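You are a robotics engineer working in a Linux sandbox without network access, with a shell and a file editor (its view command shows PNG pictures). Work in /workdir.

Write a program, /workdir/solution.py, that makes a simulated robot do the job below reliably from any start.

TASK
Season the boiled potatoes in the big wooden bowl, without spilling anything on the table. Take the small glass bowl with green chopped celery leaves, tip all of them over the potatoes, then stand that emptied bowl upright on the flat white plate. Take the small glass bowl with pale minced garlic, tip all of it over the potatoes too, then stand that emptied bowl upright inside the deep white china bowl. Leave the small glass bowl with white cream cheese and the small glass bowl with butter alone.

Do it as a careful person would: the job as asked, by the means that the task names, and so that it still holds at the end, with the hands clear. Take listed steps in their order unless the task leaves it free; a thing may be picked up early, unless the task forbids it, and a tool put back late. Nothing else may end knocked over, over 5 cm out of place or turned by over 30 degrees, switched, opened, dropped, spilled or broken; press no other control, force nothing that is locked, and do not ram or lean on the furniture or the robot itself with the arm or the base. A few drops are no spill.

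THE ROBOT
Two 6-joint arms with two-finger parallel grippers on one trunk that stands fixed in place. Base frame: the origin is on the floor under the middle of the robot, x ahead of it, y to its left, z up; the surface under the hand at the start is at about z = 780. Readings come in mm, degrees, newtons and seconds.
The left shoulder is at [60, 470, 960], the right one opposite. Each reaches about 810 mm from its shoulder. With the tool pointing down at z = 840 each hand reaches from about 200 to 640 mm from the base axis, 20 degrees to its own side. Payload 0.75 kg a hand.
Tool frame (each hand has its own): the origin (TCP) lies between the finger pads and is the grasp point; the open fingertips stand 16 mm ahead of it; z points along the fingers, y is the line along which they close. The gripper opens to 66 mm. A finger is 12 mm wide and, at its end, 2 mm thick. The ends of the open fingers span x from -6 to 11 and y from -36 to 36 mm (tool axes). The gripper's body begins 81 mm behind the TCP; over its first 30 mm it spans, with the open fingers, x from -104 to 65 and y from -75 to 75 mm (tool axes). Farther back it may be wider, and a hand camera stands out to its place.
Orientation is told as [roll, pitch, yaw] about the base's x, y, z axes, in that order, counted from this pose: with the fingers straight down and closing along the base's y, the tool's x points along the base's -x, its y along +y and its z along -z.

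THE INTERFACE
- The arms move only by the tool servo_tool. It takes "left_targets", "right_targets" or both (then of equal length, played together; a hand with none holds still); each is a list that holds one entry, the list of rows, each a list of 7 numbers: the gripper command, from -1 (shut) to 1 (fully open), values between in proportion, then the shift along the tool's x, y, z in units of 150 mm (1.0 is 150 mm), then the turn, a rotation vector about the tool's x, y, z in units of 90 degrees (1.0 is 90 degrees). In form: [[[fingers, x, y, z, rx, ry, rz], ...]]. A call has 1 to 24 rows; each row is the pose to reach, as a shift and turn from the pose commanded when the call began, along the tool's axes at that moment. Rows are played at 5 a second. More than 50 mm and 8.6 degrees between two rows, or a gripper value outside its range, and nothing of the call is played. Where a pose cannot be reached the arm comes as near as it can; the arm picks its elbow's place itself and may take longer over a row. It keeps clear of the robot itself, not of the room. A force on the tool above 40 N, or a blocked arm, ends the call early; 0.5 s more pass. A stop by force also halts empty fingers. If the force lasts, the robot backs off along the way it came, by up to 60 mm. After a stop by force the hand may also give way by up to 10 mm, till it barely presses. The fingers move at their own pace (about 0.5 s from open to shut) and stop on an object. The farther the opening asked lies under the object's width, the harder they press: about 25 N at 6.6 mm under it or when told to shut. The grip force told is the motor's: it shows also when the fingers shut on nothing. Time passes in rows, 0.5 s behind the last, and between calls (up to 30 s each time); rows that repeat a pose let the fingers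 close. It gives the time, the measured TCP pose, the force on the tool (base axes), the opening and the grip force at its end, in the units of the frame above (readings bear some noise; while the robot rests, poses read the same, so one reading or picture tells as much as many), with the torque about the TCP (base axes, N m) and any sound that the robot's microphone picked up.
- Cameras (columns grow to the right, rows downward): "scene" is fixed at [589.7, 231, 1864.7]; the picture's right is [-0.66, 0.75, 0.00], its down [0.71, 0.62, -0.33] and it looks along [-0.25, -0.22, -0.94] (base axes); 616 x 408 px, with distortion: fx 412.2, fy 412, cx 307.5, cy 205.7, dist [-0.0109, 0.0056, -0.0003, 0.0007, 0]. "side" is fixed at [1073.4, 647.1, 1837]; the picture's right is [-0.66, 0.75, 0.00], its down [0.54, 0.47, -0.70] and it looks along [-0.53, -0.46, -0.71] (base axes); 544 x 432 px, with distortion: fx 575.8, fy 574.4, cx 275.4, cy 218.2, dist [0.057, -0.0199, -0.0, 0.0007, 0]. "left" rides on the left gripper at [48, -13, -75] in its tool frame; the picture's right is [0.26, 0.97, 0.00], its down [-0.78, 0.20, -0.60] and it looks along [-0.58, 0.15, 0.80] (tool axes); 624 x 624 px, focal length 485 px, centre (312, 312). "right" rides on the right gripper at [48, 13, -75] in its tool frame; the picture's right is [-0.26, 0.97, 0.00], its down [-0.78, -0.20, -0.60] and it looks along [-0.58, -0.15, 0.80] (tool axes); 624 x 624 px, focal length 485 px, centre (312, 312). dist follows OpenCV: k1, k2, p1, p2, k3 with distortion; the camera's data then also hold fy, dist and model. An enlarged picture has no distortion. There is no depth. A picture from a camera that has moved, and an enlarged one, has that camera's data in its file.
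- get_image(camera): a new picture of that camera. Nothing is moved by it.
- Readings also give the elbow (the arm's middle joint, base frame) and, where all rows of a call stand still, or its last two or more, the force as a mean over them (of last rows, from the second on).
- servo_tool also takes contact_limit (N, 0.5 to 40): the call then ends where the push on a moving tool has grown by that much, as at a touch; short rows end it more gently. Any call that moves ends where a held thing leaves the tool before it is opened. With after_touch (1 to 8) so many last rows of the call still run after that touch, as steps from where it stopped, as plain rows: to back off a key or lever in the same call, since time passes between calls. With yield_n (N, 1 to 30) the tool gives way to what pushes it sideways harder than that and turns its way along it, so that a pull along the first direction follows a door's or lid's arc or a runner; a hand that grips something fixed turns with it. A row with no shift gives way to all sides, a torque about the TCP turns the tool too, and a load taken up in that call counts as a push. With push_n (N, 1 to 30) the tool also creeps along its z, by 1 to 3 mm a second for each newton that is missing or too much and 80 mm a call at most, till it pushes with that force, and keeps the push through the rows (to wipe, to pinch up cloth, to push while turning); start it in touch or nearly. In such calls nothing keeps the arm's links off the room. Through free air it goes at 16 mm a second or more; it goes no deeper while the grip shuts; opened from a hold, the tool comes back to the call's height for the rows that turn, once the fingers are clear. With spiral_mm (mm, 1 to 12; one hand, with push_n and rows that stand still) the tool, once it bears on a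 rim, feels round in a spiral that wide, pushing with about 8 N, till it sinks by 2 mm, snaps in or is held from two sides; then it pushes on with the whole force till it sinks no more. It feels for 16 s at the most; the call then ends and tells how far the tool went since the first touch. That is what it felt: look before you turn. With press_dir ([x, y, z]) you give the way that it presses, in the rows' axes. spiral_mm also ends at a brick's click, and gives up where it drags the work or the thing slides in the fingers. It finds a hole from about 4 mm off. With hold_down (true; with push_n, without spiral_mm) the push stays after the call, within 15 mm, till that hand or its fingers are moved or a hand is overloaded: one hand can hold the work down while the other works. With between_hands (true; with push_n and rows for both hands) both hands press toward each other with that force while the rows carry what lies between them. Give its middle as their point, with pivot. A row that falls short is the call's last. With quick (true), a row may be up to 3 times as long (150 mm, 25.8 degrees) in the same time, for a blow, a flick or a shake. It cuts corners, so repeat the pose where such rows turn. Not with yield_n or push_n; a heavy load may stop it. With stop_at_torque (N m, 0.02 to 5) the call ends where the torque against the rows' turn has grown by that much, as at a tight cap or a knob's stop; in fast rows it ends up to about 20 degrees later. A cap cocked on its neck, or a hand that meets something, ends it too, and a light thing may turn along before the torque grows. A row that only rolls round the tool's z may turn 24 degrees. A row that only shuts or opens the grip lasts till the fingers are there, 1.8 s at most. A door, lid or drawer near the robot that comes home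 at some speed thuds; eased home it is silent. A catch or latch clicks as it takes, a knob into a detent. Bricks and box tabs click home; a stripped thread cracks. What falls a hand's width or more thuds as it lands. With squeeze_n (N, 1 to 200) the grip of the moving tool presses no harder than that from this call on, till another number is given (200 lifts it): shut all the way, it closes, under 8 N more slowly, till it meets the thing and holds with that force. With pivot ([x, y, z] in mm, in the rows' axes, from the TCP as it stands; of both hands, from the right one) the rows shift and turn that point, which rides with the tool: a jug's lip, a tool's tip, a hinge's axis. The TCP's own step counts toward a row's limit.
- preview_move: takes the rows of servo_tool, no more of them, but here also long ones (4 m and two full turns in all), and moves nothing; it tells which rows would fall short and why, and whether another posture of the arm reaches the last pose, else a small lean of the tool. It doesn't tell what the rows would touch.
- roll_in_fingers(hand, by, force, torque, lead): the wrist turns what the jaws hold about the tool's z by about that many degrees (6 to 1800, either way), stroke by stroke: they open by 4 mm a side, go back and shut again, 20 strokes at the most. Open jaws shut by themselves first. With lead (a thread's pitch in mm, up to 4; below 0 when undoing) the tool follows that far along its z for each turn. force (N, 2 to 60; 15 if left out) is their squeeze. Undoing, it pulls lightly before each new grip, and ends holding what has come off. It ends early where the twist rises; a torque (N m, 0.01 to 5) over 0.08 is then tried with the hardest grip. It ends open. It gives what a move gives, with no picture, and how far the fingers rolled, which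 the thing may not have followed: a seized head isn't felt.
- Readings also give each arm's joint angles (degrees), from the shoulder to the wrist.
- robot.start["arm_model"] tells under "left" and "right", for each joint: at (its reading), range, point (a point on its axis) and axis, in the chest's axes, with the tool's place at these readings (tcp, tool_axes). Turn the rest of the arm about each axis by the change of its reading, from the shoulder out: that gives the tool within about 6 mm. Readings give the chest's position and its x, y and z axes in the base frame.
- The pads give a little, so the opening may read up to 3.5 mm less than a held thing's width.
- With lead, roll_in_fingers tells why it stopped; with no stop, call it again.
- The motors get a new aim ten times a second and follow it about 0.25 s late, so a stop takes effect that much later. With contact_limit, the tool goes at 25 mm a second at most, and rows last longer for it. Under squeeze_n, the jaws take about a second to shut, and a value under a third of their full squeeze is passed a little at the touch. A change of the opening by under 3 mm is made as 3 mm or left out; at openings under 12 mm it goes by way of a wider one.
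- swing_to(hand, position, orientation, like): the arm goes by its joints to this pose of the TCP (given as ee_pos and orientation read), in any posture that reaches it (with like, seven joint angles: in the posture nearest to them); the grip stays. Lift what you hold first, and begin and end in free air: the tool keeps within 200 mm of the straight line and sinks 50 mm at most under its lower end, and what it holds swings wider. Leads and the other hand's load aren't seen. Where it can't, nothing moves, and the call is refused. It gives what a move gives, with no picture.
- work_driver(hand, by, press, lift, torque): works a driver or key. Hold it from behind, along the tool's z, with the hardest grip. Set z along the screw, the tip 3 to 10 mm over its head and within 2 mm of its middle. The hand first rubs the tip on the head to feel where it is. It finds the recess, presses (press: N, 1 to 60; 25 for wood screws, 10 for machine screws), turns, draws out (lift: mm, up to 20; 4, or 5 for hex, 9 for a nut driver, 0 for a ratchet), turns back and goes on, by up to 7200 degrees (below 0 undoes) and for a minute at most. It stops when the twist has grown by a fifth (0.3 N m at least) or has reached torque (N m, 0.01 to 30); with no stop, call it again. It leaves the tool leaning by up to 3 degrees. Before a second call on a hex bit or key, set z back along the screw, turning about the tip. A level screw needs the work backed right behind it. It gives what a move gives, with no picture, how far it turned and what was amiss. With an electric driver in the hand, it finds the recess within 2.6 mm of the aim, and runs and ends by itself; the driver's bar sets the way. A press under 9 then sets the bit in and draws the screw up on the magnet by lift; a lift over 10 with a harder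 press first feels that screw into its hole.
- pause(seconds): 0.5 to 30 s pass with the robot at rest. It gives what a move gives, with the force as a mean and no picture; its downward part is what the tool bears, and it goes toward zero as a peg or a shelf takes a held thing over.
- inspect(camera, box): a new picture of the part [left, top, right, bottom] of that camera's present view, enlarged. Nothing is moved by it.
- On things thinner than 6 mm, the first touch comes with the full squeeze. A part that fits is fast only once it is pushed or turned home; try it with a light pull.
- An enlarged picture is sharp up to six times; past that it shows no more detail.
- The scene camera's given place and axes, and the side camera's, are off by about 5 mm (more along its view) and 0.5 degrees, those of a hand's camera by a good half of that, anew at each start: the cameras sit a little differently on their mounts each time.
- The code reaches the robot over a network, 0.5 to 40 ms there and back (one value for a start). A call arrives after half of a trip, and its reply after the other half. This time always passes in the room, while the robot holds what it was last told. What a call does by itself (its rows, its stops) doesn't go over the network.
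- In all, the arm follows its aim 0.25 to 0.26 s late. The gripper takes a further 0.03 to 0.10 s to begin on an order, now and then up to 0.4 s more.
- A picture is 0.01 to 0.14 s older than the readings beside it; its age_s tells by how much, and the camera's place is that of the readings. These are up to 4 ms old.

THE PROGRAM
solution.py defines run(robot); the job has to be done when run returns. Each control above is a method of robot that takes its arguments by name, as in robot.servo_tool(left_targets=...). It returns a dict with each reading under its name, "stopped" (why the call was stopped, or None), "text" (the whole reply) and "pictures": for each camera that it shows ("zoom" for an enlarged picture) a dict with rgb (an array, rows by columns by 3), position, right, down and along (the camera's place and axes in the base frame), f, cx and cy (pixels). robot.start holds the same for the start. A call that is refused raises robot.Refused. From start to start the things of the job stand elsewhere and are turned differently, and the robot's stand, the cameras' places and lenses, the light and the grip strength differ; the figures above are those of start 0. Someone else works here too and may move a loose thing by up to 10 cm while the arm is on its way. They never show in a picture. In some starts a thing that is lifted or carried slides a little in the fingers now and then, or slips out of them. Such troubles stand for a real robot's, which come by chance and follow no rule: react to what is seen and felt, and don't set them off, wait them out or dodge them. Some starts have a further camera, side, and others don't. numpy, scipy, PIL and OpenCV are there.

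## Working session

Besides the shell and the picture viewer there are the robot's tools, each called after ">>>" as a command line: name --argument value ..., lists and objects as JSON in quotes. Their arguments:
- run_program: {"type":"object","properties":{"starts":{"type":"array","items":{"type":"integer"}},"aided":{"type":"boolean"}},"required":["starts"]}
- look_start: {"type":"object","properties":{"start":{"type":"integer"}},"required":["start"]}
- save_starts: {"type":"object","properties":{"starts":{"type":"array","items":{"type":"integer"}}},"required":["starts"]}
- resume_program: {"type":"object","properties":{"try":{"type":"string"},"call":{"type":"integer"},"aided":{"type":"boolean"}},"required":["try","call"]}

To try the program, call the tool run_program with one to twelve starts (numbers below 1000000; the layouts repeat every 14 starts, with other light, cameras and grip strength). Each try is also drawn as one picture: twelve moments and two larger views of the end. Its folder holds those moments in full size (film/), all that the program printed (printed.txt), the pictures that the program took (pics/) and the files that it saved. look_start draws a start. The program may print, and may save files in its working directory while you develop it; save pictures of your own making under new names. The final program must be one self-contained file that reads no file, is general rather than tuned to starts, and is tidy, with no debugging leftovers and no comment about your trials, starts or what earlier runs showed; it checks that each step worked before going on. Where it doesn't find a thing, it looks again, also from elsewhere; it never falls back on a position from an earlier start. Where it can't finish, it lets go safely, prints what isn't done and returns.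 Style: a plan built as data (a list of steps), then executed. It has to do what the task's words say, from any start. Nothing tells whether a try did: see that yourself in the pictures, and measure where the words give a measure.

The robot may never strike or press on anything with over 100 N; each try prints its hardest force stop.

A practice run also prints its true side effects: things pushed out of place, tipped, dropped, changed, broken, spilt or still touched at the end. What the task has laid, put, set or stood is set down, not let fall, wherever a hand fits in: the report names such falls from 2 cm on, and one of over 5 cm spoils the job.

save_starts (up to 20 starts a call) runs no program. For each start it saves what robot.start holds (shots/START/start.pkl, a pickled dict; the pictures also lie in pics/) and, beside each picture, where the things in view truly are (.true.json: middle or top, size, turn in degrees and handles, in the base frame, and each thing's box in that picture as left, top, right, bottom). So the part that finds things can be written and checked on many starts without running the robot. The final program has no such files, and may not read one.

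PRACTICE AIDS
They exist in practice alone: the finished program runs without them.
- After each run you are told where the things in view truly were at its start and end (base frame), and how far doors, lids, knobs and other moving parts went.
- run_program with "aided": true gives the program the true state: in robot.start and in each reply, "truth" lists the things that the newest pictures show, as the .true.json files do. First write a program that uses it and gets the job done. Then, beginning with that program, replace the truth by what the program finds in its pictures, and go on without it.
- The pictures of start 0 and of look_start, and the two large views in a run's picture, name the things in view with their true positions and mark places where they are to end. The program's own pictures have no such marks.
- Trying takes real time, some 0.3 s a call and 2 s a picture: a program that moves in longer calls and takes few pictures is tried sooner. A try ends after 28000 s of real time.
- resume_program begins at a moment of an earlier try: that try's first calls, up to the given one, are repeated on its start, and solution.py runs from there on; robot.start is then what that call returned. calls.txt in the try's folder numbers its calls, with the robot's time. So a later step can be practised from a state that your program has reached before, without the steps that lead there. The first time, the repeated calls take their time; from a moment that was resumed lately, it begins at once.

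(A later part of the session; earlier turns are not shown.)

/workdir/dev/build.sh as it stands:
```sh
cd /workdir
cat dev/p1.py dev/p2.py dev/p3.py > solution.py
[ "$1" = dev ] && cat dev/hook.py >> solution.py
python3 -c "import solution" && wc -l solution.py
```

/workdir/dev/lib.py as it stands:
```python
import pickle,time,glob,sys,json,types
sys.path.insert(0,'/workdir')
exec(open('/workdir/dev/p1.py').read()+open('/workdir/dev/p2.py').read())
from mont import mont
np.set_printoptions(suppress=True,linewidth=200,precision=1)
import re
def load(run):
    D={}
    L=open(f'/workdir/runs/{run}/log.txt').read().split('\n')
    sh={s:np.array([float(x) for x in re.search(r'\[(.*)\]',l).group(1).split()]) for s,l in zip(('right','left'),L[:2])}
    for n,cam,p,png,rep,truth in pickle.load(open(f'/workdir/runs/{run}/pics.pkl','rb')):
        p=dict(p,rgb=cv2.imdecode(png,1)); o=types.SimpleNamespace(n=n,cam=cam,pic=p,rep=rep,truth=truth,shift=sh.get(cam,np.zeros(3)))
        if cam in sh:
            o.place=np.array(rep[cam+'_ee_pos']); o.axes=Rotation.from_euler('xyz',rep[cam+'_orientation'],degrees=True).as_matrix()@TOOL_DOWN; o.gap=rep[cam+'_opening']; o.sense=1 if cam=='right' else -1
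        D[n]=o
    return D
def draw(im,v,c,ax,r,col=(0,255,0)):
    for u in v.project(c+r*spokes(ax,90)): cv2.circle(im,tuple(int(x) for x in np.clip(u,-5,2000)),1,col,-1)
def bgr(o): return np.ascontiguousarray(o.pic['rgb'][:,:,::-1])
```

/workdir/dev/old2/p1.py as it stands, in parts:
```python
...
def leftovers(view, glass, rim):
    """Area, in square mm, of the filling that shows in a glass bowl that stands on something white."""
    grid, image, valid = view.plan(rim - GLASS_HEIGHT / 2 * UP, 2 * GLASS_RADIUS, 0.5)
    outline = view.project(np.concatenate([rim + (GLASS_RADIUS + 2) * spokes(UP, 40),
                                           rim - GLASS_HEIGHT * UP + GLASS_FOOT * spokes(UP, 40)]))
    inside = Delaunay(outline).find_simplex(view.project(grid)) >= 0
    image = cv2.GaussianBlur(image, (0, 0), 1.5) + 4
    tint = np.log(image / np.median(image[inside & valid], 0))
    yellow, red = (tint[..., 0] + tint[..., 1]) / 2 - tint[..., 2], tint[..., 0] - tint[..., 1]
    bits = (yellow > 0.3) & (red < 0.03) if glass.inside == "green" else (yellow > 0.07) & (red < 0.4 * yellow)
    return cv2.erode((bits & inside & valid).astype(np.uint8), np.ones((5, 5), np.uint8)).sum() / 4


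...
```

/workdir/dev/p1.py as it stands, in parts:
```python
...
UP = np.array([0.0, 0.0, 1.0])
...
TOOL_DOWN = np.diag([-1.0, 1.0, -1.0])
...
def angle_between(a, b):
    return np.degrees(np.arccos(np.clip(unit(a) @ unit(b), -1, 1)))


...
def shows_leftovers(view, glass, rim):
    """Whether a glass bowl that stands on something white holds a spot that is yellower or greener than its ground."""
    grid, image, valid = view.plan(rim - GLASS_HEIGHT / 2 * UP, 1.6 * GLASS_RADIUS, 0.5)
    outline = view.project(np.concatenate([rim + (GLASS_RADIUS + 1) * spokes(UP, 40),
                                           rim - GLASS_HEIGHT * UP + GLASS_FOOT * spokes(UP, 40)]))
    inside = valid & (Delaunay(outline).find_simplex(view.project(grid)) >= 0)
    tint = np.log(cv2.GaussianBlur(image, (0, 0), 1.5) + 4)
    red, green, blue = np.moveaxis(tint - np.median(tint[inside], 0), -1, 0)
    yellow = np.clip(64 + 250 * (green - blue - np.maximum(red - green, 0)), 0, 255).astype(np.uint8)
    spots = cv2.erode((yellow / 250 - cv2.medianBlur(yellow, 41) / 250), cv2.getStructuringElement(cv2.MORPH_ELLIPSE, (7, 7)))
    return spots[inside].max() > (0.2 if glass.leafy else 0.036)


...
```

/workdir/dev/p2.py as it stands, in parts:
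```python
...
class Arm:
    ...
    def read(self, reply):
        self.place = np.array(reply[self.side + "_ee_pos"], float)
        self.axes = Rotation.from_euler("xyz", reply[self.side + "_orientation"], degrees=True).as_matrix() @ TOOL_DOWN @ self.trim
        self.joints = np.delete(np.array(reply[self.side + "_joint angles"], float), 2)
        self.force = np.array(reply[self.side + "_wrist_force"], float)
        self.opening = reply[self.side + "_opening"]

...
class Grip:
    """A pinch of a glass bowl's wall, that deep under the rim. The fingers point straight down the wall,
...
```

```bash
cd /workdir && cat dev/p3.py
```

```text
# ---------------------------------------------------------------- finding things

TABLE_MIDDLE = np.array([480.0, 20.0, TABLE])
TILES = [np.array([x, y, FILL_Z]) for x in (360.0, 640.0) for y in (-300.0, 30.0, 360.0)]
LOOKOUTS = np.array([[61.0, 5.0, 67.0, -3.0, 101.0, 20.0],  # postures from which a hand's camera overlooks the table
                     [54.0, 0.0, 73.0, 0.0, 107.0, 54.0],
                     [37.0, -18.0, 92.0, 0.0, 107.0, 37.0]])


class Scene:
    """Where the middles of the rims are, as the fixed cameras tell."""

    def __init__(self, robot, arms):
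        self.robot, self.arms = robot, arms
        self.cameras = [name for name in ("scene", "side") if name in robot.start["pictures"]]
        self.places = {}
        self.bystanders = []     # spoon and jug as cylinders, with x and y counted from the wooden bowl
        self.bias = np.zeros(3)  # from a place in these pictures to the same place for the hands

    def look(self, camera):
        return View(self.robot.get_image(camera=camera)["pictures"][camera])

    def enlarge(self, camera, wide, centre, half):
        corners = wide.project(centre + 1.1 * half * spokes(UP, 12))
        low = np.clip(corners.min(0), 0, wide.size - 20)
        high = np.clip(corners.max(0), low + 20, wide.size)
        reply = self.robot.inspect(camera=camera, box=[int(v) for v in (*low, *high)])
        return View(reply["pictures"]["zoom"], white=wide.white)

    def hand_views(self):
        """Pictures that the free hands take from high over the table."""
        for arm in self.arms:
            for lookout in LOOKOUTS if arm.gap > 0 else []:
                arm.swing(lookout)
                view = arm.look_past_fingers()
                arm.park()
                yield view, TABLE_MIDDLE, 520

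    def wide_views(self):
        for camera in self.cameras:
            yield self.look(camera), TABLE_MIDDLE, 520
        yield from self.hand_views()

    def close_views(self, tiles):
        for camera in self.cameras:
            wide = self.look(camera)
            for tile in tiles:
                yield self.enlarge(camera, wide, tile, 215), tile, 200
        yield from self.hand_views()

    def find_vessels(self, vessels):
        missing = list(vessels)
        for view, centre, reach in self.wide_views():
            for vessel in list(missing):
                score, place = match_vessel(view, vessel, at_height(centre, vessel.rim_z), reach, least=0.75)
                if score > 0.66:
                    self.places[vessel] = place
                    missing.remove(vessel)
                    if vessel is WOOD:
                        self.bystanders = self.find_bystanders(view, place) or self.bystanders
            if not missing:
                return
        raise Setback(f"the {missing[0].name} isn't to be seen")

    @staticmethod
    def find_bystanders(view, wood):
        """The spoon that leans in the wooden bowl, and the jug beside it."""
        grid, image, valid = view.plan(wood + 25 * UP, 260, 2.0)
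        spoon = (grid - wood)[colour_mask("purple", image, view.white) & valid]
        cells = np.unique(np.round(spoon[:, :2] / 15), axis=0) * 15
        found = [(x, y, 16.0, WOOD.rim_z + 10 + 0.6 * np.clip(np.hypot(x, y) - WOOD.radius, -50, 75)) for x, y in cells]
        score, jug = match_vessel(view, JUG, at_height(wood, JUG.rim_z), 260)
        return found + ([(*(jug - wood)[:2], 100.0, TABLE + 120)] if score > 0.55 else [])

    def find_filled(self, glass, hint):
        for view, centre, reach in self.close_views(sorted(TILES, key=lambda tile: apart(tile, hint))):
            share, patch = match_filling(view, glass, centre, reach, self.places[WOOD])
            if share > 0.6:
                score, place = match_ring(view, at_height(patch, glass.rim_z), 25)
                if score > 0.45:
                    self.places[glass] = place
                    return
        raise Setback(f"the {glass.name} isn't to be seen")

    def find_emptied(self, glass, hint, reach):
        for view, _, _ in self.close_views([hint]):
            score, place = match_ring(view, hint, reach)
            if score > 0.4:
                self.places[glass] = place
                return
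        raise Setback(f"the emptied {glass.name} isn't to be seen")

    def still_there(self, vessel):
        """Whether a vessel that a hand partly hides shows where it was."""
        for camera in self.cameras:
            score, place = match_vessel(self.look(camera), vessel, self.places[vessel], 120)
            if score > 0.3:
                return apart(place, self.places[vessel]) < (15 if camera == self.cameras[0] else 35)
        return False

    def offset(self, arm):
        return self.bias + arm.rise * UP

    def place(self, vessel, arm):
        return self.places[vessel] + self.offset(arm)

    def obstacles(self, arm, *but):
        """All that stands about, as cylinders (x, y, radius, top) where that arm will meet them."""
        wood = self.places[WOOD]
        cylinders = [(*place[:2], vessel.radius + 2, place[2]) for vessel, place in self.places.items() if vessel not in but]
        cylinders += [(wood[0] + x, wood[1] + y, radius, top) for x, y, radius, top in self.bystanders]
        return np.array(cylinders) + np.insert(self.offset(arm), 2, 0.0)


# ---------------------------------------------------------------- doing the steps

WIDE_GAP, SLIM_GAP, NARROW_GAP = 34.0, 16.0, 7.0  # openings of the jaws on the way in and out
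EMPTY_JAWS = 1.0                                  # a glass wall keeps them wider than this
SAFE_DEPTH = -1.0                                 # a shallower pinch is renewed before tipping
ATTEMPTS = 6


@dataclass
class Bowl:
    """How far the work on one glass bowl has got."""
    arm: Arm = None
    grip: Grip = None          # while it is held
    origin: np.ndarray = None  # where the hand took it from
    pattern: np.ndarray = None  # of its filling, as the hand's camera saw it then
    takings: int = 0
    tippings: int = 0
    emptied: bool = False
    leftovers: bool = False
    stood: bool = False
    checked: bool = False


class Job:
    def __init__(self, robot):
        self.arms = [Arm(robot, side) for side in ("right", "left")]
        for arm in self.arms:
            if arm.side in robot.start["pictures"]:
                arm.calibrate(robot.start["pictures"][arm.side])
        self.scene = Scene(robot, self.arms)
        self.bowls = {step.glass: Bowl() for step in PLAN}

    def due(self, step):
        bowl = self.bowls[step.glass]
        done = {"take": bowl.grip is not None or bowl.stood, "tip": bowl.emptied, "stand": bowl.stood, "check": bowl.checked}
        return not done[step.action]

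    # ---- take

    def take(self, step):
        glass, target, bowl, scene = step.glass, step.target, self.bowls[step.glass], self.scene
        before = scene.places.get(glass)
        for arm in self.arms:
            arm.park()
        scene.find_vessels([WOOD, PLATE, CHINA])
        if bowl.tippings:
            scene.find_emptied(glass, at_height(before, glass.rim_z), 110)
        else:
            scene.find_filled(glass, scene.places[target] if before is None else before)
        seen = scene.places[glass]
        arm = bowl.arm = min(self.arms, key=lambda a: sum(apart(a.linkage.shoulder, scene.places[v]) for v in (glass, target)))
        housed = apart(seen, scene.places[target]) < target.radius - GLASS_FOOT
        guess = scene.place(glass, arm) + housed * target.floor * UP
        grip = Grip(arm.sense)
        azimuth = choose_azimuth(arm, grip, guess, scene.obstacles(arm, glass, target if housed else None))
        if azimuth is None:
            raise Setback(f"there is no room for the hand at the {glass.name}")
        arm.gap = JAW_SPAN
        arm.swing_to(*grip.overlooking(guess, azimuth))

        rim, axis = self.spot_glass(arm.look(), guess, 50)
        seen_twice = before is not None and apart(before, seen) < 6
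        if apart(rim, guess) > 28 and not seen_twice:
            raise Setback(f"the {glass.name} isn't where it was seen")
        rim = arm.place + arm.level(axis) @ (rim - arm.place)
        tight = housed and target.tight
        try:
            rim = self.pinch(arm, azimuth, rim, tight, glass.leafy and not bowl.tippings)
        except Setback:
            if tight and bowl.leftovers:  # the last bits aren't worth upsetting it
                bowl.emptied = bowl.stood = True
            raise
        if not bowl.tippings:
            scene.bias, arm.rise = FLAT * (rim - seen), rim[2] - glass.rim_z
        bowl.grip, bowl.origin = Grip(arm.sense, rim[2] - arm.place[2]), rim
        bowl.takings += 1
        bowl.pattern = bowl.grip.pattern(arm.look_past_fingers(), *arm.pose)

    @staticmethod
    def spot_glass(view, guess, reach):
        """The middle and axis of a standing glass bowl's rim, as a hand's camera shows it from above."""
        score, centre = match_glass(view, guess, reach, 0.12)
        share, centre, axis = fit_glass(view, centre, 8.0)
        if score < 0.25 or share < 0.25 or angle_between(axis, UP) > 14:
            raise Setback("no upright glass bowl shows under the hand")
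        return centre, axis

    @staticmethod
    def track_glass(view, rim, reach):
        """The middle of that rim from close by, where the fingers hide much of it; None if it doesn't show."""
        score, centre = match_glass(view, rim, reach, 0.0)
        share, centre, _ = fit_glass(view, centre, 0.4)
        return centre if min(score, share) > 0.15 else None

    def pinch(self, arm, azimuth, rim, tight, leafy):
        """Come down with a finger on either side of the wall, and shut them; gives the rim's last place.
        The jaws narrow while their tips are above the filling. Above leaves they close lightly and glide
        down the wall, since a leaf that got between finger and wall would be flicked out."""
        grip = Grip(arm.sense, flare=GLASS_FLARE - 6 * tight)

        def come_to(*heights):
            place, axes = grip.upright(rim, azimuth)
            for height in heights:
                arm.steer(place - height * axes[:, 2], axes)

        arm.gap = SLIM_GAP if tight else WIDE_GAP
        come_to(NEAR + 20, NEAR)
        rim = self.track_glass(arm.look(), rim, 14)
        if rim is None:
            raise Setback("the glass bowl no longer shows under the hand")
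        come_to(NEAR - 15, 15)
        closer = self.track_glass(arm.look(), rim, 10)
        rim = rim if closer is None else closer
        place, axes = grip.upright(rim, azimuth)
        if abs((place - arm.place) @ axes[:, 1]) > 5:
            come_to(13)
        arm.set_jaws(NARROW_GAP)
        if leafy:
            come_to(9)
            arm.shut_jaws(TOUCH)
            come_to(3, -1)
        else:
            come_to(6, 0)
        arm.shut_jaws(SQUEEZE)
        if not EMPTY_JAWS < arm.opening < NARROW_GAP or arm.place[2] > place[2] + 8:
            raise Setback("the fingers didn't get the glass bowl's wall")
        return rim

    def carry(self, glass, place, axes):
        """Take the bowl to that pose of the hand, above what stands between."""
        bowl = self.bowls[glass]
        arm, grip = bowl.arm, bowl.grip
        start, end = grip.rim(*arm.pose), grip.rim(place, axes)
        height = carry_height(start, end, self.scene.obstacles(arm, glass)) + SAG
        first = grip.upright(at_height(start, max(height, start[2])), grip.azimuth(arm.axes))
        arm.follow([first, (place + max(0.0, height - end[2]) * UP, axes), (place, axes)])
        if arm.opening < EMPTY_JAWS:
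            raise Setback(f"the {glass.name} has slipped out of the fingers")

    def confirm_from_aside(self, glass, vessel, pose):
        """Hold the bowl aside while that vessel is found anew, and come back to the pose if it hasn't moved."""
        bowl, before = self.bowls[glass], self.scene.places[vessel]
        arm = bowl.arm
        aside = at_height(arm.linkage.shoulder + 470 * heading(-5 * arm.sense), TABLE + 200)
        self.carry(glass, *bowl.grip.upright(aside, -65 * arm.sense))
        self.scene.find_vessels([vessel])
        if apart(before, self.scene.places[vessel]) > 8:
            raise Setback(f"the {vessel.name} wasn't where it had been seen")
        self.carry(glass, *pose)

    def put_back(self, glass):
        bowl = self.bowls[glass]
        arm = bowl.arm
        azimuth = choose_azimuth(arm, bowl.grip, bowl.origin, self.scene.obstacles(arm, glass), arm.pose)
        azimuth = bowl.grip.azimuth(arm.axes) if azimuth is None else azimuth
        self.carry(glass, *bowl.grip.upright(bowl.origin + HOVER * UP, azimuth))
        self.scene.places[glass] = self.set_down(bowl, bowl.origin, azimuth) - self.scene.offset(arm)

    # ---- tip

    def tip(self, step):
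        glass, bowl, scene = step.glass, self.bowls[step.glass], self.scene
        arm = bowl.arm
        poses = choose_pour(arm, bowl.grip, scene.place(step.target, arm), scene.obstacles(arm, glass), arm.pose)
        if poses is None:
            raise Setback(f"the arm can't tip the {glass.name} over the potatoes")
        self.carry(glass, *poses[0])
        if not bowl.tippings:
            bowl.grip = bowl.grip.as_slid(bowl.pattern, arm.look_past_fingers(), *arm.pose)
        if bowl.grip.depth < SAFE_DEPTH and bowl.takings < 3:
            self.put_back(glass)
            raise Setback(f"the {glass.name} has slid in the fingers")
        if not scene.still_there(step.target):
            self.confirm_from_aside(glass, step.target, poses[0])
        try:
            arm.follow(poses, stride=20.0, twist=7.0)
            place, axes = poses[-1]
            arm.play([(place + lift * UP, axes) for lift in (0, 0, 14, -6, 14, -6, 14, 0, 0)])
            bowl.tippings += 1
            bowl.emptied, bowl.leftovers = True, False
        finally:
            reached = np.argmin([np.linalg.norm(turn_vector(arm.axes.T @ axes)) for _, axes in poses])
            arm.follow(poses[reached::-1], stride=30.0, twist=8.4)

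    # ---- stand

    def stand(self, step):
        glass, target, bowl, scene = step.glass, step.target, self.bowls[step.glass], self.scene
        arm = bowl.arm
        seat = (target.floor + GLASS_HEIGHT - target.height) * UP
        goal = scene.place(target, arm)
        azimuth = choose_azimuth(arm, bowl.grip, goal + seat, scene.obstacles(arm, glass, target), arm.pose)
        if azimuth is None:
            raise Setback(f"there is no room for the hand at the {target.name}")
        leaning = turn(-28 * heading(azimuth + 90)) @ bowl.grip.upright(goal, azimuth)[1]
        lookout = bowl.grip.holding(at_height(goal, TABLE + arm.rise + 150), leaning)
        self.carry(glass, *lookout)
        view = arm.look_past_fingers()
        view.mask(view.project(bowl.grip.rim(*arm.pose) + (GLASS_RADIUS + 2) * spokes(arm.axes @ bowl.grip.axis, 60)))
        score, seen = match_vessel(view, target, goal, 40, step=1.0, least=0.22)
        if score > 0.45:
            goal = seen
        else:
            self.confirm_from_aside(glass, target, lookout)
        rim = self.set_down(bowl, goal + seat, azimuth, tight=target.tight)
        scene.places[glass] = rim - scene.offset(arm)

        view = arm.look()
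        rim = self.spot_glass(view, rim, 30)[0]
        score, seen = match_vessel(view, target, at_height(goal, rim[2] - seat[2]), 40, step=1.0, least=0.3)
        if score > 0.45 and apart(rim, seen) > target.room + 12 and bowl.takings < 4:
            raise Setback(f"the {glass.name} stands off the middle of the {target.name}")
        bowl.leftovers = shows_leftovers(view, glass, rim)
        if bowl.leftovers and bowl.tippings < (2 if target.tight else 3):
            bowl.emptied = False
            raise Setback(f"something is left in the {glass.name}")
        bowl.stood = True

    @staticmethod
    def set_down(bowl, rim, azimuth, tight=False):
        """Lower the bowl till it bears, let go and draw the fingers out; gives the rim's place.
        Where it is tight, the hand leans in over the bowl."""
        arm, grip = bowl.arm, bowl.grip
        place, axes = grip.upright(rim, azimuth)
        if tight:
            inward = unit(FLAT * (rim - place))
            lean = turn(5 * np.cross(UP, inward))
            edge = rim - GLASS_HEIGHT * UP + GLASS_FOOT * inward
            place, axes = edge + lean @ (place - edge) + 4 * inward, lean @ axes
        for height in (75, 40, 22):
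            arm.steer(place + height * UP, axes)
        free = [min(arm.resistance(), 6.0)]
        while arm.resistance() < np.median(free) + 4.2:
            free.append(arm.resistance())
            if len(free) > 14:
                raise Setback("the glass bowl met nothing to stand on")
            arm.shift(-4 * UP)
        if arm.place[2] > place[2] + 27:
            raise Setback("the glass bowl met something too soon")
        rim = grip.rim(*arm.pose)
        arm.shift((arm.resistance() - np.median(free)) * UP)
        bowl.grip = None
        Job.withdraw(arm)
        arm.steer(*grip.overlooking(rim, azimuth), stride=20.0)
        return rim

    @staticmethod
    def withdraw(arm):
        """Open the jaws a little and draw them back along the fingers, then open them wide."""
        arm.set_jaws(max(arm.gap, SLIM_GAP))
        arm.shift(-(SAG + NEAR + 10) * arm.axes[:, 2], stride=10.0)
        arm.gap = JAW_SPAN

    # ---- check

    def check(self, step):
        bowl, scene = self.bowls[step.glass], self.scene
        for arm in self.arms:
            arm.park()
        scene.find_vessels([step.target])
        seat = at_height(scene.places[step.target], step.glass.rim_z + step.target.floor)
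        try:
            scene.find_emptied(step.glass, seat, step.target.room + 20)
        except Setback:
            bowl.stood = False
            raise
        bowl.checked = True

    # ---- when something has gone wrong

    def recover(self):
        """Note a bowl that has got away, and bring the empty hands up into free air."""
        for glass, bowl in self.bowls.items():
            if bowl.grip is not None and bowl.arm.opening < EMPTY_JAWS:
                self.scene.places[glass] = at_height(bowl.grip.rim(*bowl.arm.pose) - self.scene.bias, glass.rim_z)
                bowl.grip = None
        for arm in self.arms:
            if arm.gap < JAW_SPAN and not any(bowl.grip and bowl.arm is arm for bowl in self.bowls.values()):
                self.withdraw(arm)
                arm.shift((HOVER - NEAR) * UP)

    def clear_hands(self):
        """Put a bowl that is still held back where it came from, and swing the arms aside."""
        for glass, bowl in self.bowls.items():
            if bowl.grip is not None:
                self.put_back(glass)
        for arm in self.arms:
            arm.park()


def attempt(robot, action, *arguments):
    """Run an action; print what went wrong with it and tell whether it worked."""
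    try:
        action(*arguments)
        return True
    except (Setback, robot.Refused) as trouble:
        print(f"Trouble: {trouble}.")
        return False


def run(robot):
    job = Job(robot)
    failures = dict.fromkeys(PLAN, 0)
    while (step := next(filter(job.due, PLAN), None)) is not None and failures[step] < ATTEMPTS:
        if not attempt(robot, getattr(job, step.action), step):
            failures[step] += 1
            attempt(robot, job.recover)
    for _ in range(3):
        if attempt(robot, job.clear_hands):
            break
        attempt(robot, job.recover)
    undone = [step.words for step in PLAN if job.due(step)]
    undone += [f"get the last bits out of the {glass.name}" for glass, bowl in job.bowls.items() if bowl.leftovers]
    print(f"Not done: {'; '.join(undone)}." if undone else "Both bowls are emptied over the potatoes and stand in their places.")
```

```bash
cd /workdir && cat dev/l2.py dev/l3.py dev/hook.py; ls; ls tmp | head -50; ls tries 2>/dev/null | tail -5
```

```text
exec(open('/workdir/dev/lib.py').read())
import os
C=[]
for run in sorted(os.listdir('/workdir/runs')):
    if not re.match(r'0(1[6-9]|2\d|3[0-8]|6[2-9])_',run) or not os.path.exists(f'/workdir/runs/{run}/pics.pkl'): continue
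    L=open(f'/workdir/runs/{run}/log.txt').read().split('\n')
    if not any('shows_leftovers' in l for l in L): continue
    try: D=load(run)
    except Exception: continue
    for i,l in enumerate(L):
        if l.startswith('== stand'): garlic='garlic' in l
        if 'shows_leftovers' in l and garlic:
            n=max(int(m.group(1)) for k in L[:i] for m in [re.match(r'\s+#(\d+) PIC',k)] if m); o=D[n]
            v=View(o.pic,o.shift)
            g=[np.array([float(x) for x in re.search(r'\[([^\]]*)\]',k).group(1).split()]) for k in L[:i] if 'fit_glass' in k][-1]
            sc,c=match_glass(v,g,25,0.12); rim=fit_glass(v,c,8.0)[1]
            grid,image,valid=v.plan(rim-GLASS_HEIGHT/2*UP,1.6*GLASS_RADIUS,0.5)
            outline=v.project(np.concatenate([rim+(GLASS_RADIUS+1)*spokes(UP,40),rim-GLASS_HEIGHT*UP+GLASS_FOOT*spokes(UP,40)]))
            inside=valid&(Delaunay(outline).find_simplex(v.project(grid))>=0)
            C.append((run+'#%d'%n,'True' in l,image,inside))
pickle.dump(C,open('/workdir/tmp/left.pkl','wb')); print(len(C))
exec(open('/workdir/dev/lib.py').read())
C=pickle.load(open('/workdir/tmp/left.pkl','rb'))
def old(image,inside):
    tint=np.log(cv2.GaussianBlur(image,(0,0),1.5)+4)
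    red,green,blue=np.moveaxis(tint-np.median(tint[inside],0),-1,0)
    yellow=np.clip(64+250*(green-blue-np.maximum(red-green,0)),0,255).astype(np.uint8)
    return cv2.erode((yellow/250-cv2.medianBlur(yellow,41)/250),cv2.getStructuringElement(cv2.MORPH_ELLIPSE,(7,7)))*inside
R=sorted([(old(im,ins).max(),k) for k,(n,t,im,ins) in enumerate(C)])[::-1]
ims=[]
for s,k in R[:24]:
    n,t,im,ins=C[k]; sp=old(im,ins); y,x=np.unravel_index(sp.argmax(),sp.shape)
    I=np.ascontiguousarray(im.astype(np.uint8)[:,:,::-1]); cv2.circle(I,(int(x),int(y)),22,(255,0,255),1); cv2.putText(I,'%s %.3f'%(n.replace('_start','/'),s),(2,14),0,0.5,(0,0,255),1); ims.append(I[:250,20:260] if 0 else I)
cv2.imwrite('/workdir/tmp/b.png',mont(ims,6)); print([round(s,3) for s,k in R[:40]])


# ================= development logging (not part of the final program)
import pickle as _pk, time as _tm, traceback as _tb
np.set_printoptions(suppress=True, linewidth=220, precision=1)
_L=[]; _S={'n':0,'pic':None}
def _log(*a): _L.append(' '.join(str(x) for x in a))
def _fmt(r):
    if isinstance(r,tuple): return ' '.join(_fmt(x) for x in r)
    if isinstance(r,(float,np.floating)): return '%.2f'%r
    if isinstance(r,np.ndarray) and r.shape==(3,) and abs(np.linalg.norm(r)-1)<1e-3: return 'ax'+str((np.degrees(np.arcsin(r))[:2]).round(1))
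    return str(r)
def _wrap(name,show=lambda a:''):
    f=globals()[name]
    def g(*a,**k):
        r=f(*a,**k); _log('   ',name,show(a),_fmt(r)); return r
    globals()[name]=g
_wrap('match_vessel',lambda a:a[1].name+' guess '+str(a[2])); _wrap('match_filling',lambda a:a[1].name); _wrap('match_ring'); _wrap('match_glass',lambda a:'guess '+str(a[1])); _wrap('fit_glass'); _wrap('match_fingers'); _wrap('choose_azimuth'); _wrap('shows_leftovers')
_play=Arm.play
def _play2(self,poses,**k):
    try: _play(self,poses,**k)
    finally: _log('  #%d %s n%d'%(_S['n'],self.side[0],len(poses)),self.place,'lag',self.place-self.told[0],turn_vector(self.axes@self.told[1].T),'F',self.force,'gap %.1f'%self.opening,'q',self.joints.round(),'res %.1f'%self.resistance(),'t %.0f'%_S.get('t',0))
Arm.play=_play2
for _n in ('take','tip','stand','check','recover','clear_hands','put_back','confirm_from_aside'):
    def _mk(n):
        f=getattr(Job,n)
        def g(self,*a):
            _log('==',n,(getattr(a[0],"words",None) or a[0].name) if a else '')
            try: return f(self,*a)
            except Exception as e: _log('!!',repr(e)); raise
        setattr(Job,n,g)
    _mk(_n)
_slid=Grip.as_slid
def _slid2(self,*a):
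    r=_slid(self,*a); _log('    grip %.1f -> %.1f'%(self.depth,r.depth),'nomatch' if r is self else ''); return r
Grip.as_slid=_slid2
class _Proxy:
    def __init__(s,r): s._r=r; s.start=r.start; s.Refused=r.Refused; s.D=[]; s.last=r.start
    def __getattr__(s,n):
        f=getattr(s._r,n)
        def g(**k):
            _S['n']+=1; r=f(**k)
            if 'clock' in r: _S['t']=r['clock']; s.last=r
            if r.get('stopped') or 'ound' in r.get('text','') or 'thud' in r.get('text',''): _log('  TEXT',r.get('stopped'),[l for l in r['text'].split('\n') if 'ound' in l or 'thud' in l or 'stop' in l])
            if n in('get_image','inspect'):
                T=[(t['name'].split()[-2][:5] if t['name']!='side plate' else 'plate',t['centre'],t['tilt']) for t in r.get('truth') or [] if t['name'] in('small glass bowl','wooden bowl','side plate','serving dish')]
                _log('  #%d PIC'%_S['n'],n,k['camera'],' '.join('%s%s/%s'%(a,[int(v) for v in b],c) for a,b,c in T).replace(', ',','))
                p=next(iter(r['pictures'].values()))
                s.D.append((_S['n'],k['camera'],{a:b for a,b in p.items() if a!='rgb'},cv2.imencode('.png',np.asarray(p['rgb']))[1],{a:b for a,b in s.last.items() if a not in('pictures','text','truth')},r.get('truth')))
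            return r
        return g
_run=run
def run(robot):
    p=_Proxy(robot)
    try: _run(p)
    except Exception: _log(_tb.format_exc()); print(_tb.format_exc()[-600:])
    open('log.txt','w').write('\n'.join(_L)+'\n'); _pk.dump(p.D,open('pics.pkl','wb'))
dev
mont.py
pics
runs
shots
solution.py
start0
tmp
a.png
b.png
left.pkl
m.png
scene_a.png
scene_b.png
sol_007.py
sol_066.py
variant
variants
which
```

```bash
cd /workdir && sed -i 's/rim + (GLASS_RADIUS + 1) \* spokes(UP, 40)/rim + (GLASS_RADIUS - 5) * spokes(UP, 40)/' dev/p1.py && grep -n "GLASS_RADIUS - 5" dev/p1.py && sh dev/build.sh && sed -i 's/(GLASS_RADIUS+1)/(GLASS_RADIUS-5)/' dev/l2.py && cat dev/lib.py | head -20 && time python3 dev/l2.py && python3 dev/l3.py
```

```text
302:    outline = view.project(np.concatenate([rim + (GLASS_RADIUS - 5) * spokes(UP, 40),
1126 solution.py
import pickle,time,glob,sys,json,types
sys.path.insert(0,'/workdir')
exec(open('/workdir/dev/p1.py').read()+open('/workdir/dev/p2.py').read())
from mont import mont
np.set_printoptions(suppress=True,linewidth=200,precision=1)
import re
def load(run):
    D={}
    L=open(f'/workdir/runs/{run}/log.txt').read().split('\n')
    sh={s:np.array([float(x) for x in re.search(r'\[(.*)\]',l).group(1).split()]) for s,l in zip(('right','left'),L[:2])}
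    for n,cam,p,png,rep,truth in pickle.load(open(f'/workdir/runs/{run}/pics.pkl','rb')):
        p=dict(p,rgb=cv2.imdecode(png,1)); o=types.SimpleNamespace(n=n,cam=cam,pic=p,rep=rep,truth=truth,shift=sh.get(cam,np.zeros(3)))
        if cam in sh:
            o.place=np.array(rep[cam+'_ee_pos']); o.axes=Rotation.from_euler('xyz',rep[cam+'_orientation'],degrees=True).as_matrix()@TOOL_DOWN; o.gap=rep[cam+'_opening']; o.sense=1 if cam=='right' else -1
        D[n]=o
    return D
def draw(im,v,c,ax,r,col=(0,255,0)):
    for u in v.project(c+r*spokes(ax,90)): cv2.circle(im,tuple(int(x) for x in np.clip(u,-5,2000)),1,col,-1)
def bgr(o): return np.ascontiguousarray(o.pic['rgb'][:,:,::-1])
86
[np.float64(0.204), np.float64(0.188), np.float64(0.152), np.float64(0.144), np.float64(0.132), np.float64(0.116), np.float64(0.092), np.float64(0.092), np.float64(0.056), np.float64(0.04), np.float64(0.032), np.float64(0.024), np.float64(0.024), np.float64(0.02), np.float64(0.02), np.float64(0.016), np.float64(0.016), np.float64(0.016), np.float64(0.016), np.float64(0.016), np.float64(0.016), np.float64(0.016), np.float64(0.016), np.float64(0.016), np.float64(0.016), np.float64(0.016), np.float64(0.016), np.float64(0.016), np.float64(0.016), np.float64(0.012), np.float64(0.012), np.float64(0.012), np.float64(0.012), np.float64(0.012), np.float64(0.012), np.float64(0.012), np.float64(0.012), np.float64(0.012), np.float64(0.012), np.float64(0.012)]
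real	0m50.535s
user	0m56.203s
sys	0m1.208s
```

View /workdir/tmp/b.png

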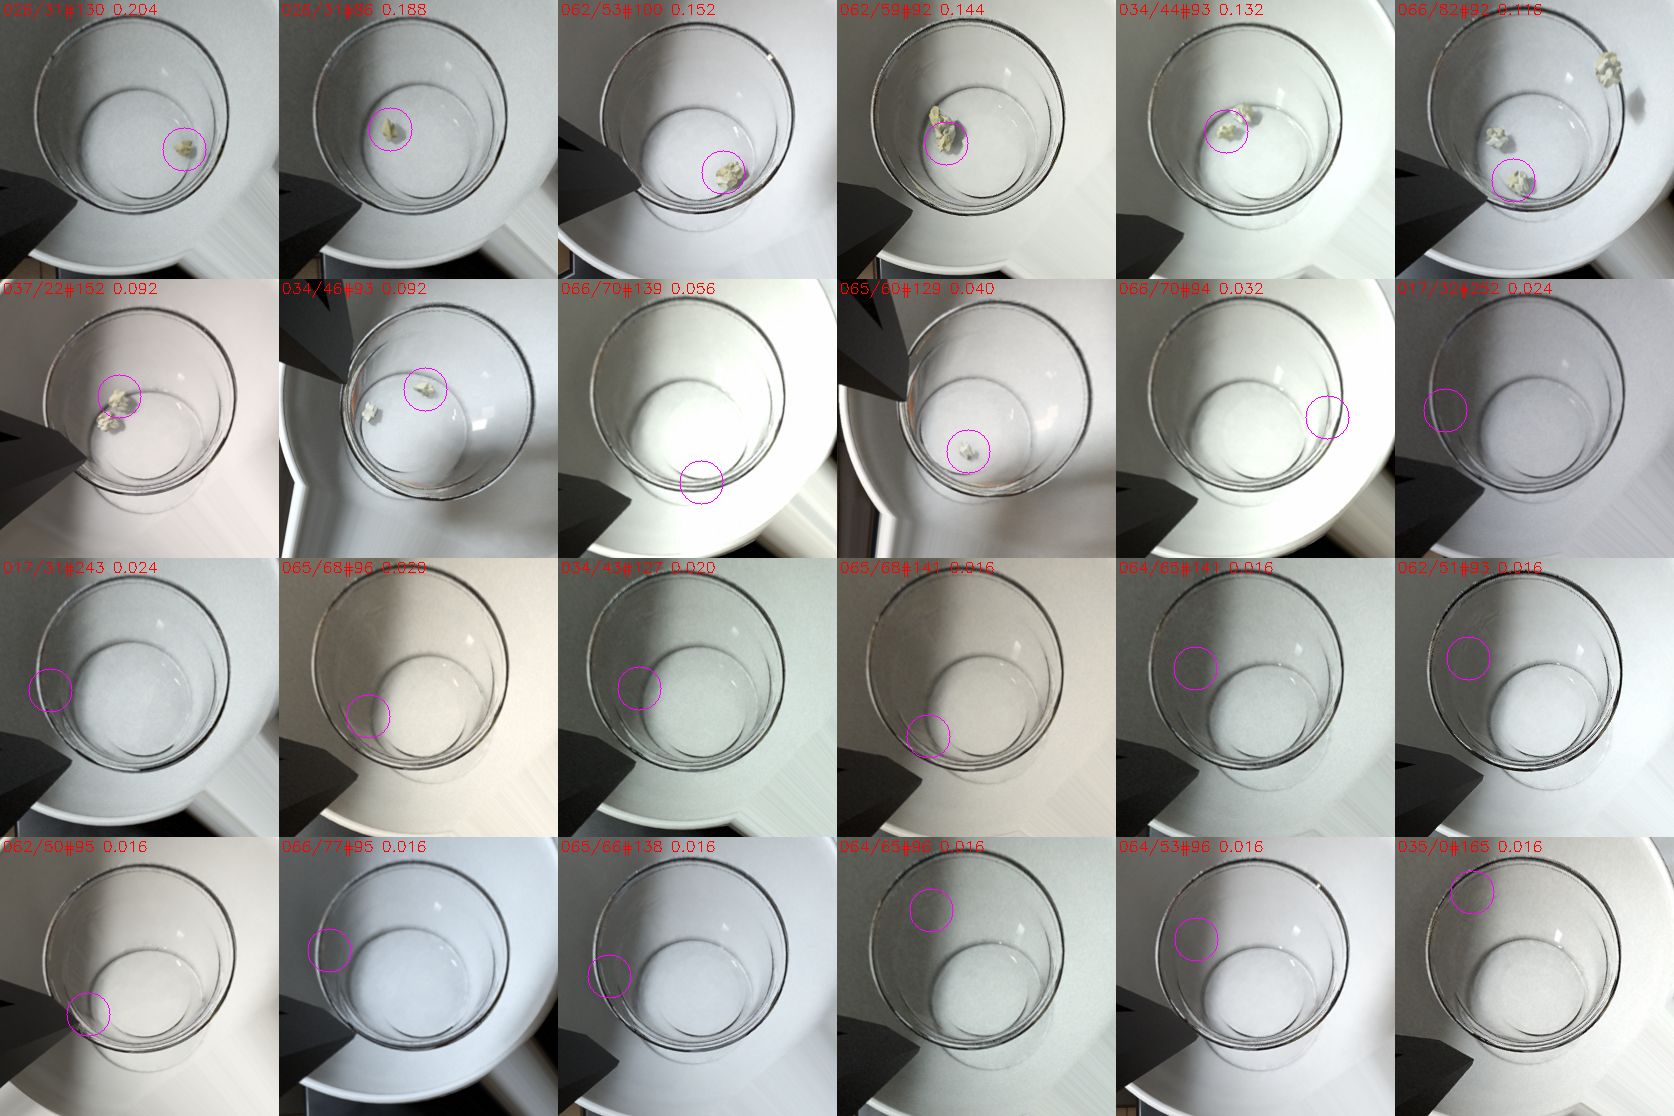

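```bash
cd /workdir && cat > dev/l4.py <<'E'
exec(open('/workdir/dev/lib.py').read())
C=pickle.load(open('/workdir/tmp/left.pkl','rb'))
def sc(image,inside,lim):
    soft=cv2.GaussianBlur(image,(0,0),1.5)
    tint=np.log(soft+4)
    clear=soft.max(-1)<lim
    red,green,blue=np.moveaxis(tint-np.median(tint[inside&clear],0),-1,0)*clear
    yellow=np.clip(64+250*(green-blue-np.maximum(red-green,0)),0,255).astype(np.uint8)
    return (cv2.erode((yellow/250-cv2.medianBlur(yellow,41)/250),cv2.getStructuringElement(cv2.MORPH_ELLIPSE,(7,7)))*inside).max()
for lim in (300,252,248,240):
    R=sorted([(round(float(sc(im,ins,lim)),3),n) for n,t,im,ins in C])[::-1]
    print(lim,R[:14])
E
python3 dev/l4.py
```

```text
300 [(0.204, '026_start31#130'), (0.188, '026_start31#86'), (0.152, '062_start53#100'), (0.144, '062_start59#92'), (0.132, '034_start44#93'), (0.116, '066_start82#92'), (0.092, '037_start22#152'), (0.092, '034_start46#93'), (0.056, '066_start70#139'), (0.04, '065_start60#129'), (0.032, '066_start70#94'), (0.024, '017_start32#252'), (0.024, '017_start31#243'), (0.02, '065_start68#96')]
252 [(0.204, '026_start31#130'), (0.188, '026_start31#86'), (0.152, '062_start53#100'), (0.144, '062_start59#92'), (0.132, '034_start44#93'), (0.116, '066_start82#92'), (0.092, '037_start22#152'), (0.092, '034_start46#93'), (0.04, '065_start60#129'), (0.024, '017_start32#252'), (0.024, '017_start31#243'), (0.02, '066_start70#139'), (0.02, '065_start68#96'), (0.02, '034_start43#127')]
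248 [(0.204, '026_start31#130'), (0.188, '026_start31#86'), (0.152, '062_start53#100'), (0.144, '062_start59#92'), (0.136, '034_start44#93'), (0.116, '066_start82#92'), (0.092, '037_start22#152'), (0.092, '034_start46#93'), (0.04, '065_start60#129'), (0.024, '017_start32#252'), (0.024, '017_start31#243'), (0.02, '065_start68#96'), (0.02, '034_start43#127'), (0.016, '066_start77#95')]
240 [(0.204, '026_start31#130'), (0.188, '026_start31#86'), (0.152, '062_start53#100'), (0.144, '062_start59#92'), (0.132, '034_start44#93'), (0.116, '066_start82#92'), (0.092, '037_start22#152'), (0.092, '034_start46#93'), (0.04, '065_start60#129'), (0.024, '017_start32#252'), (0.024, '017_start31#243'), (0.02, '066_start70#139'), (0.02, '065_start68#96'), (0.02, '034_start43#127')]
```

```bash
cd /workdir && python3 - <<'E'
s=open('dev/p1.py').read()
old=s[s.index('    tint = np.log(cv2.GaussianBlur(image, (0, 0), 1.5) + 4)\n    red, green, blue'):s.index('    yellow = np.clip(64 + 250')]
new='''    image = cv2.GaussianBlur(image, (0, 0), 1.5)
    tint, unclipped = np.log(image + 4), image.max(-1) < 250
    red, green, blue = np.moveaxis(tint - np.median(tint[inside & unclipped], 0), -1, 0) * unclipped
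'''
s=s.replace(old,new).replace('else 0.036)','else 0.034)')
open('dev/p1.py','w').write(s)
E
sed -n 296,312p dev/p1.py; cat dev/rs.py | head -40; ls runs | tail -8; tail -30 runs/066_start82/calls.txt | head -5; sed -n 66,76p runs/066_start82/calls.txt | cut -c1-200
```

```text
    return best


def shows_leftovers(view, glass, rim):
    """Whether a glass bowl that stands on something white holds a spot that is yellower or greener than its ground."""
    grid, image, valid = view.plan(rim - GLASS_HEIGHT / 2 * UP, 1.6 * GLASS_RADIUS, 0.5)
    outline = view.project(np.concatenate([rim + (GLASS_RADIUS - 5) * spokes(UP, 40),
                                           rim - GLASS_HEIGHT * UP + GLASS_FOOT * spokes(UP, 40)]))
    inside = valid & (Delaunay(outline).find_simplex(view.project(grid)) >= 0)
    image = cv2.GaussianBlur(image, (0, 0), 1.5)
    tint, unclipped = np.log(image + 4), image.max(-1) < 250
    red, green, blue = np.moveaxis(tint - np.median(tint[inside & unclipped], 0), -1, 0) * unclipped
    yellow = np.clip(64 + 250 * (green - blue - np.maximum(red - green, 0)), 0, 255).astype(np.uint8)
    spots = cv2.erode((yellow / 250 - cv2.medianBlur(yellow, 41) / 250), cv2.getStructuringElement(cv2.MORPH_ELLIPSE, (7, 7)))
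    return spots[inside].max() > (0.2 if glass.leafy else 0.034)




def run(robot):
    v=open('/workdir/tmp/variants').read().split()[0]
    def shot():
        r=robot.get_image(camera='scene'); T=min([t for t in r['truth'] if t['name']=='small glass bowl'],key=lambda t:t['centre'][1]); return View(r['pictures']['scene']),T
    def rows(R,**k): return robot.servo_tool(right_targets=[R],**k)
    a,T=shot(); c=at_height(T['centre'],TABLE); gap=7.0
    for part in v.split('+'):
        kind,*x=part.split(':'); x=[float(u) for u in x]; g=2*gap/66-1
        if kind=='p': robot.pause(seconds=x[0])
        if kind=='s': r=rows([[-1,0,0,0,0,0,0]]*int(x[1] if len(x)>1 else 7),squeeze_n=x[0]); gap=0
        if kind=='g': gap=x[0]; r=rows([[2*gap/66-1,0,0,0,0,0,0]]*4,squeeze_n=200.0)
        if kind=='z': r=rows([[g,0,0,x[0]/150*k/3,0,0,0] for k in (1,2,3)]); print('z',r['right_ee_pos'][2]-robot.start['right_ee_pos'][2])
    b,U=shot()
    g,A,valid=a.plan(c+[80,0,0],300,1.5); B=b.plan(c+[80,0,0],300,1.5)[1]; B*=A.mean()/B.mean()
    f=lambda I:(lambda L:cv2.GaussianBlur(L,(0,0),1.5)-cv2.GaussianBlur(L,(0,0),6))(np.log(I[...,2]+8))
    d=f(A)-f(B); ok=valid&(cv2.erode(A.min(-1),np.ones((17,17)))>40)&(apart(g,c)>62)
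    n,lab,st,ce=cv2.connectedComponentsWithStats(((d>0.07)&ok).astype(np.uint8))
    print(v,'tilt',T['tilt'],U['tilt'],'gap',r['right_opening'],'SPECKS',[((g[int(y),int(x)]-c)[:2].round().tolist(),round(float(d[lab==i].max()),2)) for i,(x,y) in enumerate(ce) if i and st[i,4]>=4])
065_start71
065_start74
066_start60
066_start70
066_start75
066_start77
066_start82
066_start88
114 193.3 s servo_tool
115 198.7 s servo_tool
116 200.2 s servo_tool
117 202.5 s servo_tool
118 207.9 s servo_tool
66 111.4 s servo_tool
67 111.4 s get_image
68 111.6 s get_image
69 117.1 s servo_tool
70 122.5 s servo_tool
71 124.1 s servo_tool
72 126.4 s servo_tool
73 131.8 s servo_tool
74 135.1 s servo_tool
75 138.4 s servo_tool
76 138.4 s get_image
```

```bash
cd /workdir && cat > dev/sh1.py <<'E'


def run(robot):
    side='right' if robot.start['right_opening']<20 else 'left'
    r=robot.start
    axes=Rotation.from_euler("xyz", r[side+"_orientation"], degrees=True).as_matrix()@TOOL_DOWN
    sense=1 if side=='right' else -1
    g=Grip(sense); axis=axes@g.axis
    print(side,'tilt',angle_between(axis,UP).round(1),'true',[(t['name'],t['tilt']) for t in r.get('truth') or [] if 'glass' in t['name']])
    ims=[]
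    def shot(label):
        p=robot.get_image(camera=side); im=np.ascontiguousarray(np.asarray(p['pictures'][side]['rgb'])[:,:,::-1])
        cv2.putText(im,label,(5,25),0,0.9,(0,0,255),2); ims.append(im); print(label,[(t['tilt']) for t in p.get('truth') or [] if 'glass' in t['name']])
    def rows(offs,**k):
        r=robot.servo_tool(**{side+'_targets':[[[-1,*(axes.T@o/150).tolist(),0,0,0] for o in offs]]},**k); print('  ',r['stopped'],r[side+'_opening'])
    shot('as left')
    rows([l*UP for l in (14,-6,14,-6,14,0,0)]); shot('same shake')
    rows([l*UP for l in (30,-5,30,-5,30,0,0)]); shot('35')
    rows([l*UP for l in (50,50,-5,-5,50,50,-5,0,0)],quick=True); shot('55 quick')
    cv2.imwrite('sheet.png',np.hstack(ims))
E
cat dev/p1.py dev/p2.py dev/sh1.py > solution.py
```

```text
(no output)
```

>>> resume_program --try "066_start82" --call 72 --aided true

```text
start 82: the program ran to its end; ended at 133 s after 7 calls; force stops 0; side effects: garlic bowl tipped; garlic bowl is still touched; picture: runs/067_start82/film.png
truly, at the start (base frame, mm): small glass bowl middle [550.0, -230.0, 801.0], turned -90.0 degrees; wooden bowl middle [530.0, 0.0, 822.0], turned -90.0 degrees; side plate middle [395.0, -240.0, 790.0], turned -90.0 degrees; small glass bowl middle [540.0, 230.0, 801.0], turned -90.0 degrees; serving dish middle [402.0, 280.0, 814.0], turned -88.0 degrees; serving spoon middle [434.0, -4.0, 845.0], turned -134.0 degrees; potato piece middle [457.0, 11.0, 798.0], turned -89.0 degrees; potato piece middle [481.0, -2.0, 815.0], turned -97.0 degrees; potato piece middle [471.0, 25.0, 795.0], turned -89.0 degrees; potato piece middle [520.0, 45.0, 814.0], turned -86.0 degrees; potato piece middle [502.0, 24.0, 797.0],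 turned -91.0 degrees; potato piece middle [473.0, -19.0, 798.0], turned -93.0 degrees; potato piece middle [513.0, 0.0, 811.0], turned -85.0 degrees; potato piece middle [551.0, 69.0, 803.0], turned -92.0 degrees; dish cloth middle [601.0, -701.0, 769.0], its own corners [[434.0, -573.0, 769.0], [471.0, -857.0, 769.0], [759.0, -825.0, 769.0], [721.0, -540.0, 770.0]], 100% lying open; potato piece middle [528.0, 42.0, 796.0], turned -89.0 degrees
truly, at the end (base frame, mm): small glass bowl middle [396.0, -241.0, 807.0], turned -59.0 degrees; wooden bowl middle [530.0, 0.0, 822.0], turned -90.0 degrees; side plate middle [395.0, -240.0, 790.0], turned -90.0 degrees; small glass bowl middle [513.0, -8.0, 988.0], turned -50.0 degrees; serving dish middle [402.0, 280.0, 814.0], turned -88.0 degrees; serving spoon middle [434.0, -4.0, 845.0], turned -134.0 degrees; potato piece middle [520.0, 45.0, 814.0], turned -86.0 degrees; potato piece middle [481.0, -3.0, 814.0], turned -98.0 degrees; potato piece middle [513.0, 0.0, 811.0], turned -85.0 degrees; potato piece middle [546.0, 2.0, 813.0], turned -90.0 degrees; potato piece middle [569.0, 48.0, 816.0], turned -81.0 degrees; potato piece middle [534.0, 22.0, 809.0], turned -97.0 degrees; potato piece middle [574.0, 9.0, 819.0], turned -89.0 degrees; potato piece middle [509.0, -40.0, 813.0], turned -89.0 degrees; potato piece middle [540.0, -38.0, 814.0], turned -91.0 degrees; potato piece middle [558.0, -22.0, 815.0], turned -89.0 degrees
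truly, parts that move: kitchen scale tare button slides from 0 (shut) to 2 (open) mm: -0 at the start, -0 to -0 on the way, -0 at the end; salt spout flap turns from 0 (shut) to 55 (open) degrees: -0 at the start, -0 to -0 on the way, -0 at the end
left tilt 136.6 true [('small glass bowl', 0), ('small glass bowl', 135)]
as left [0, 135]
   None 3.1
same shake [0, 135]
   None 3.1
35 [0, 135]
   None 3.1
55 quick [0, 135]
```

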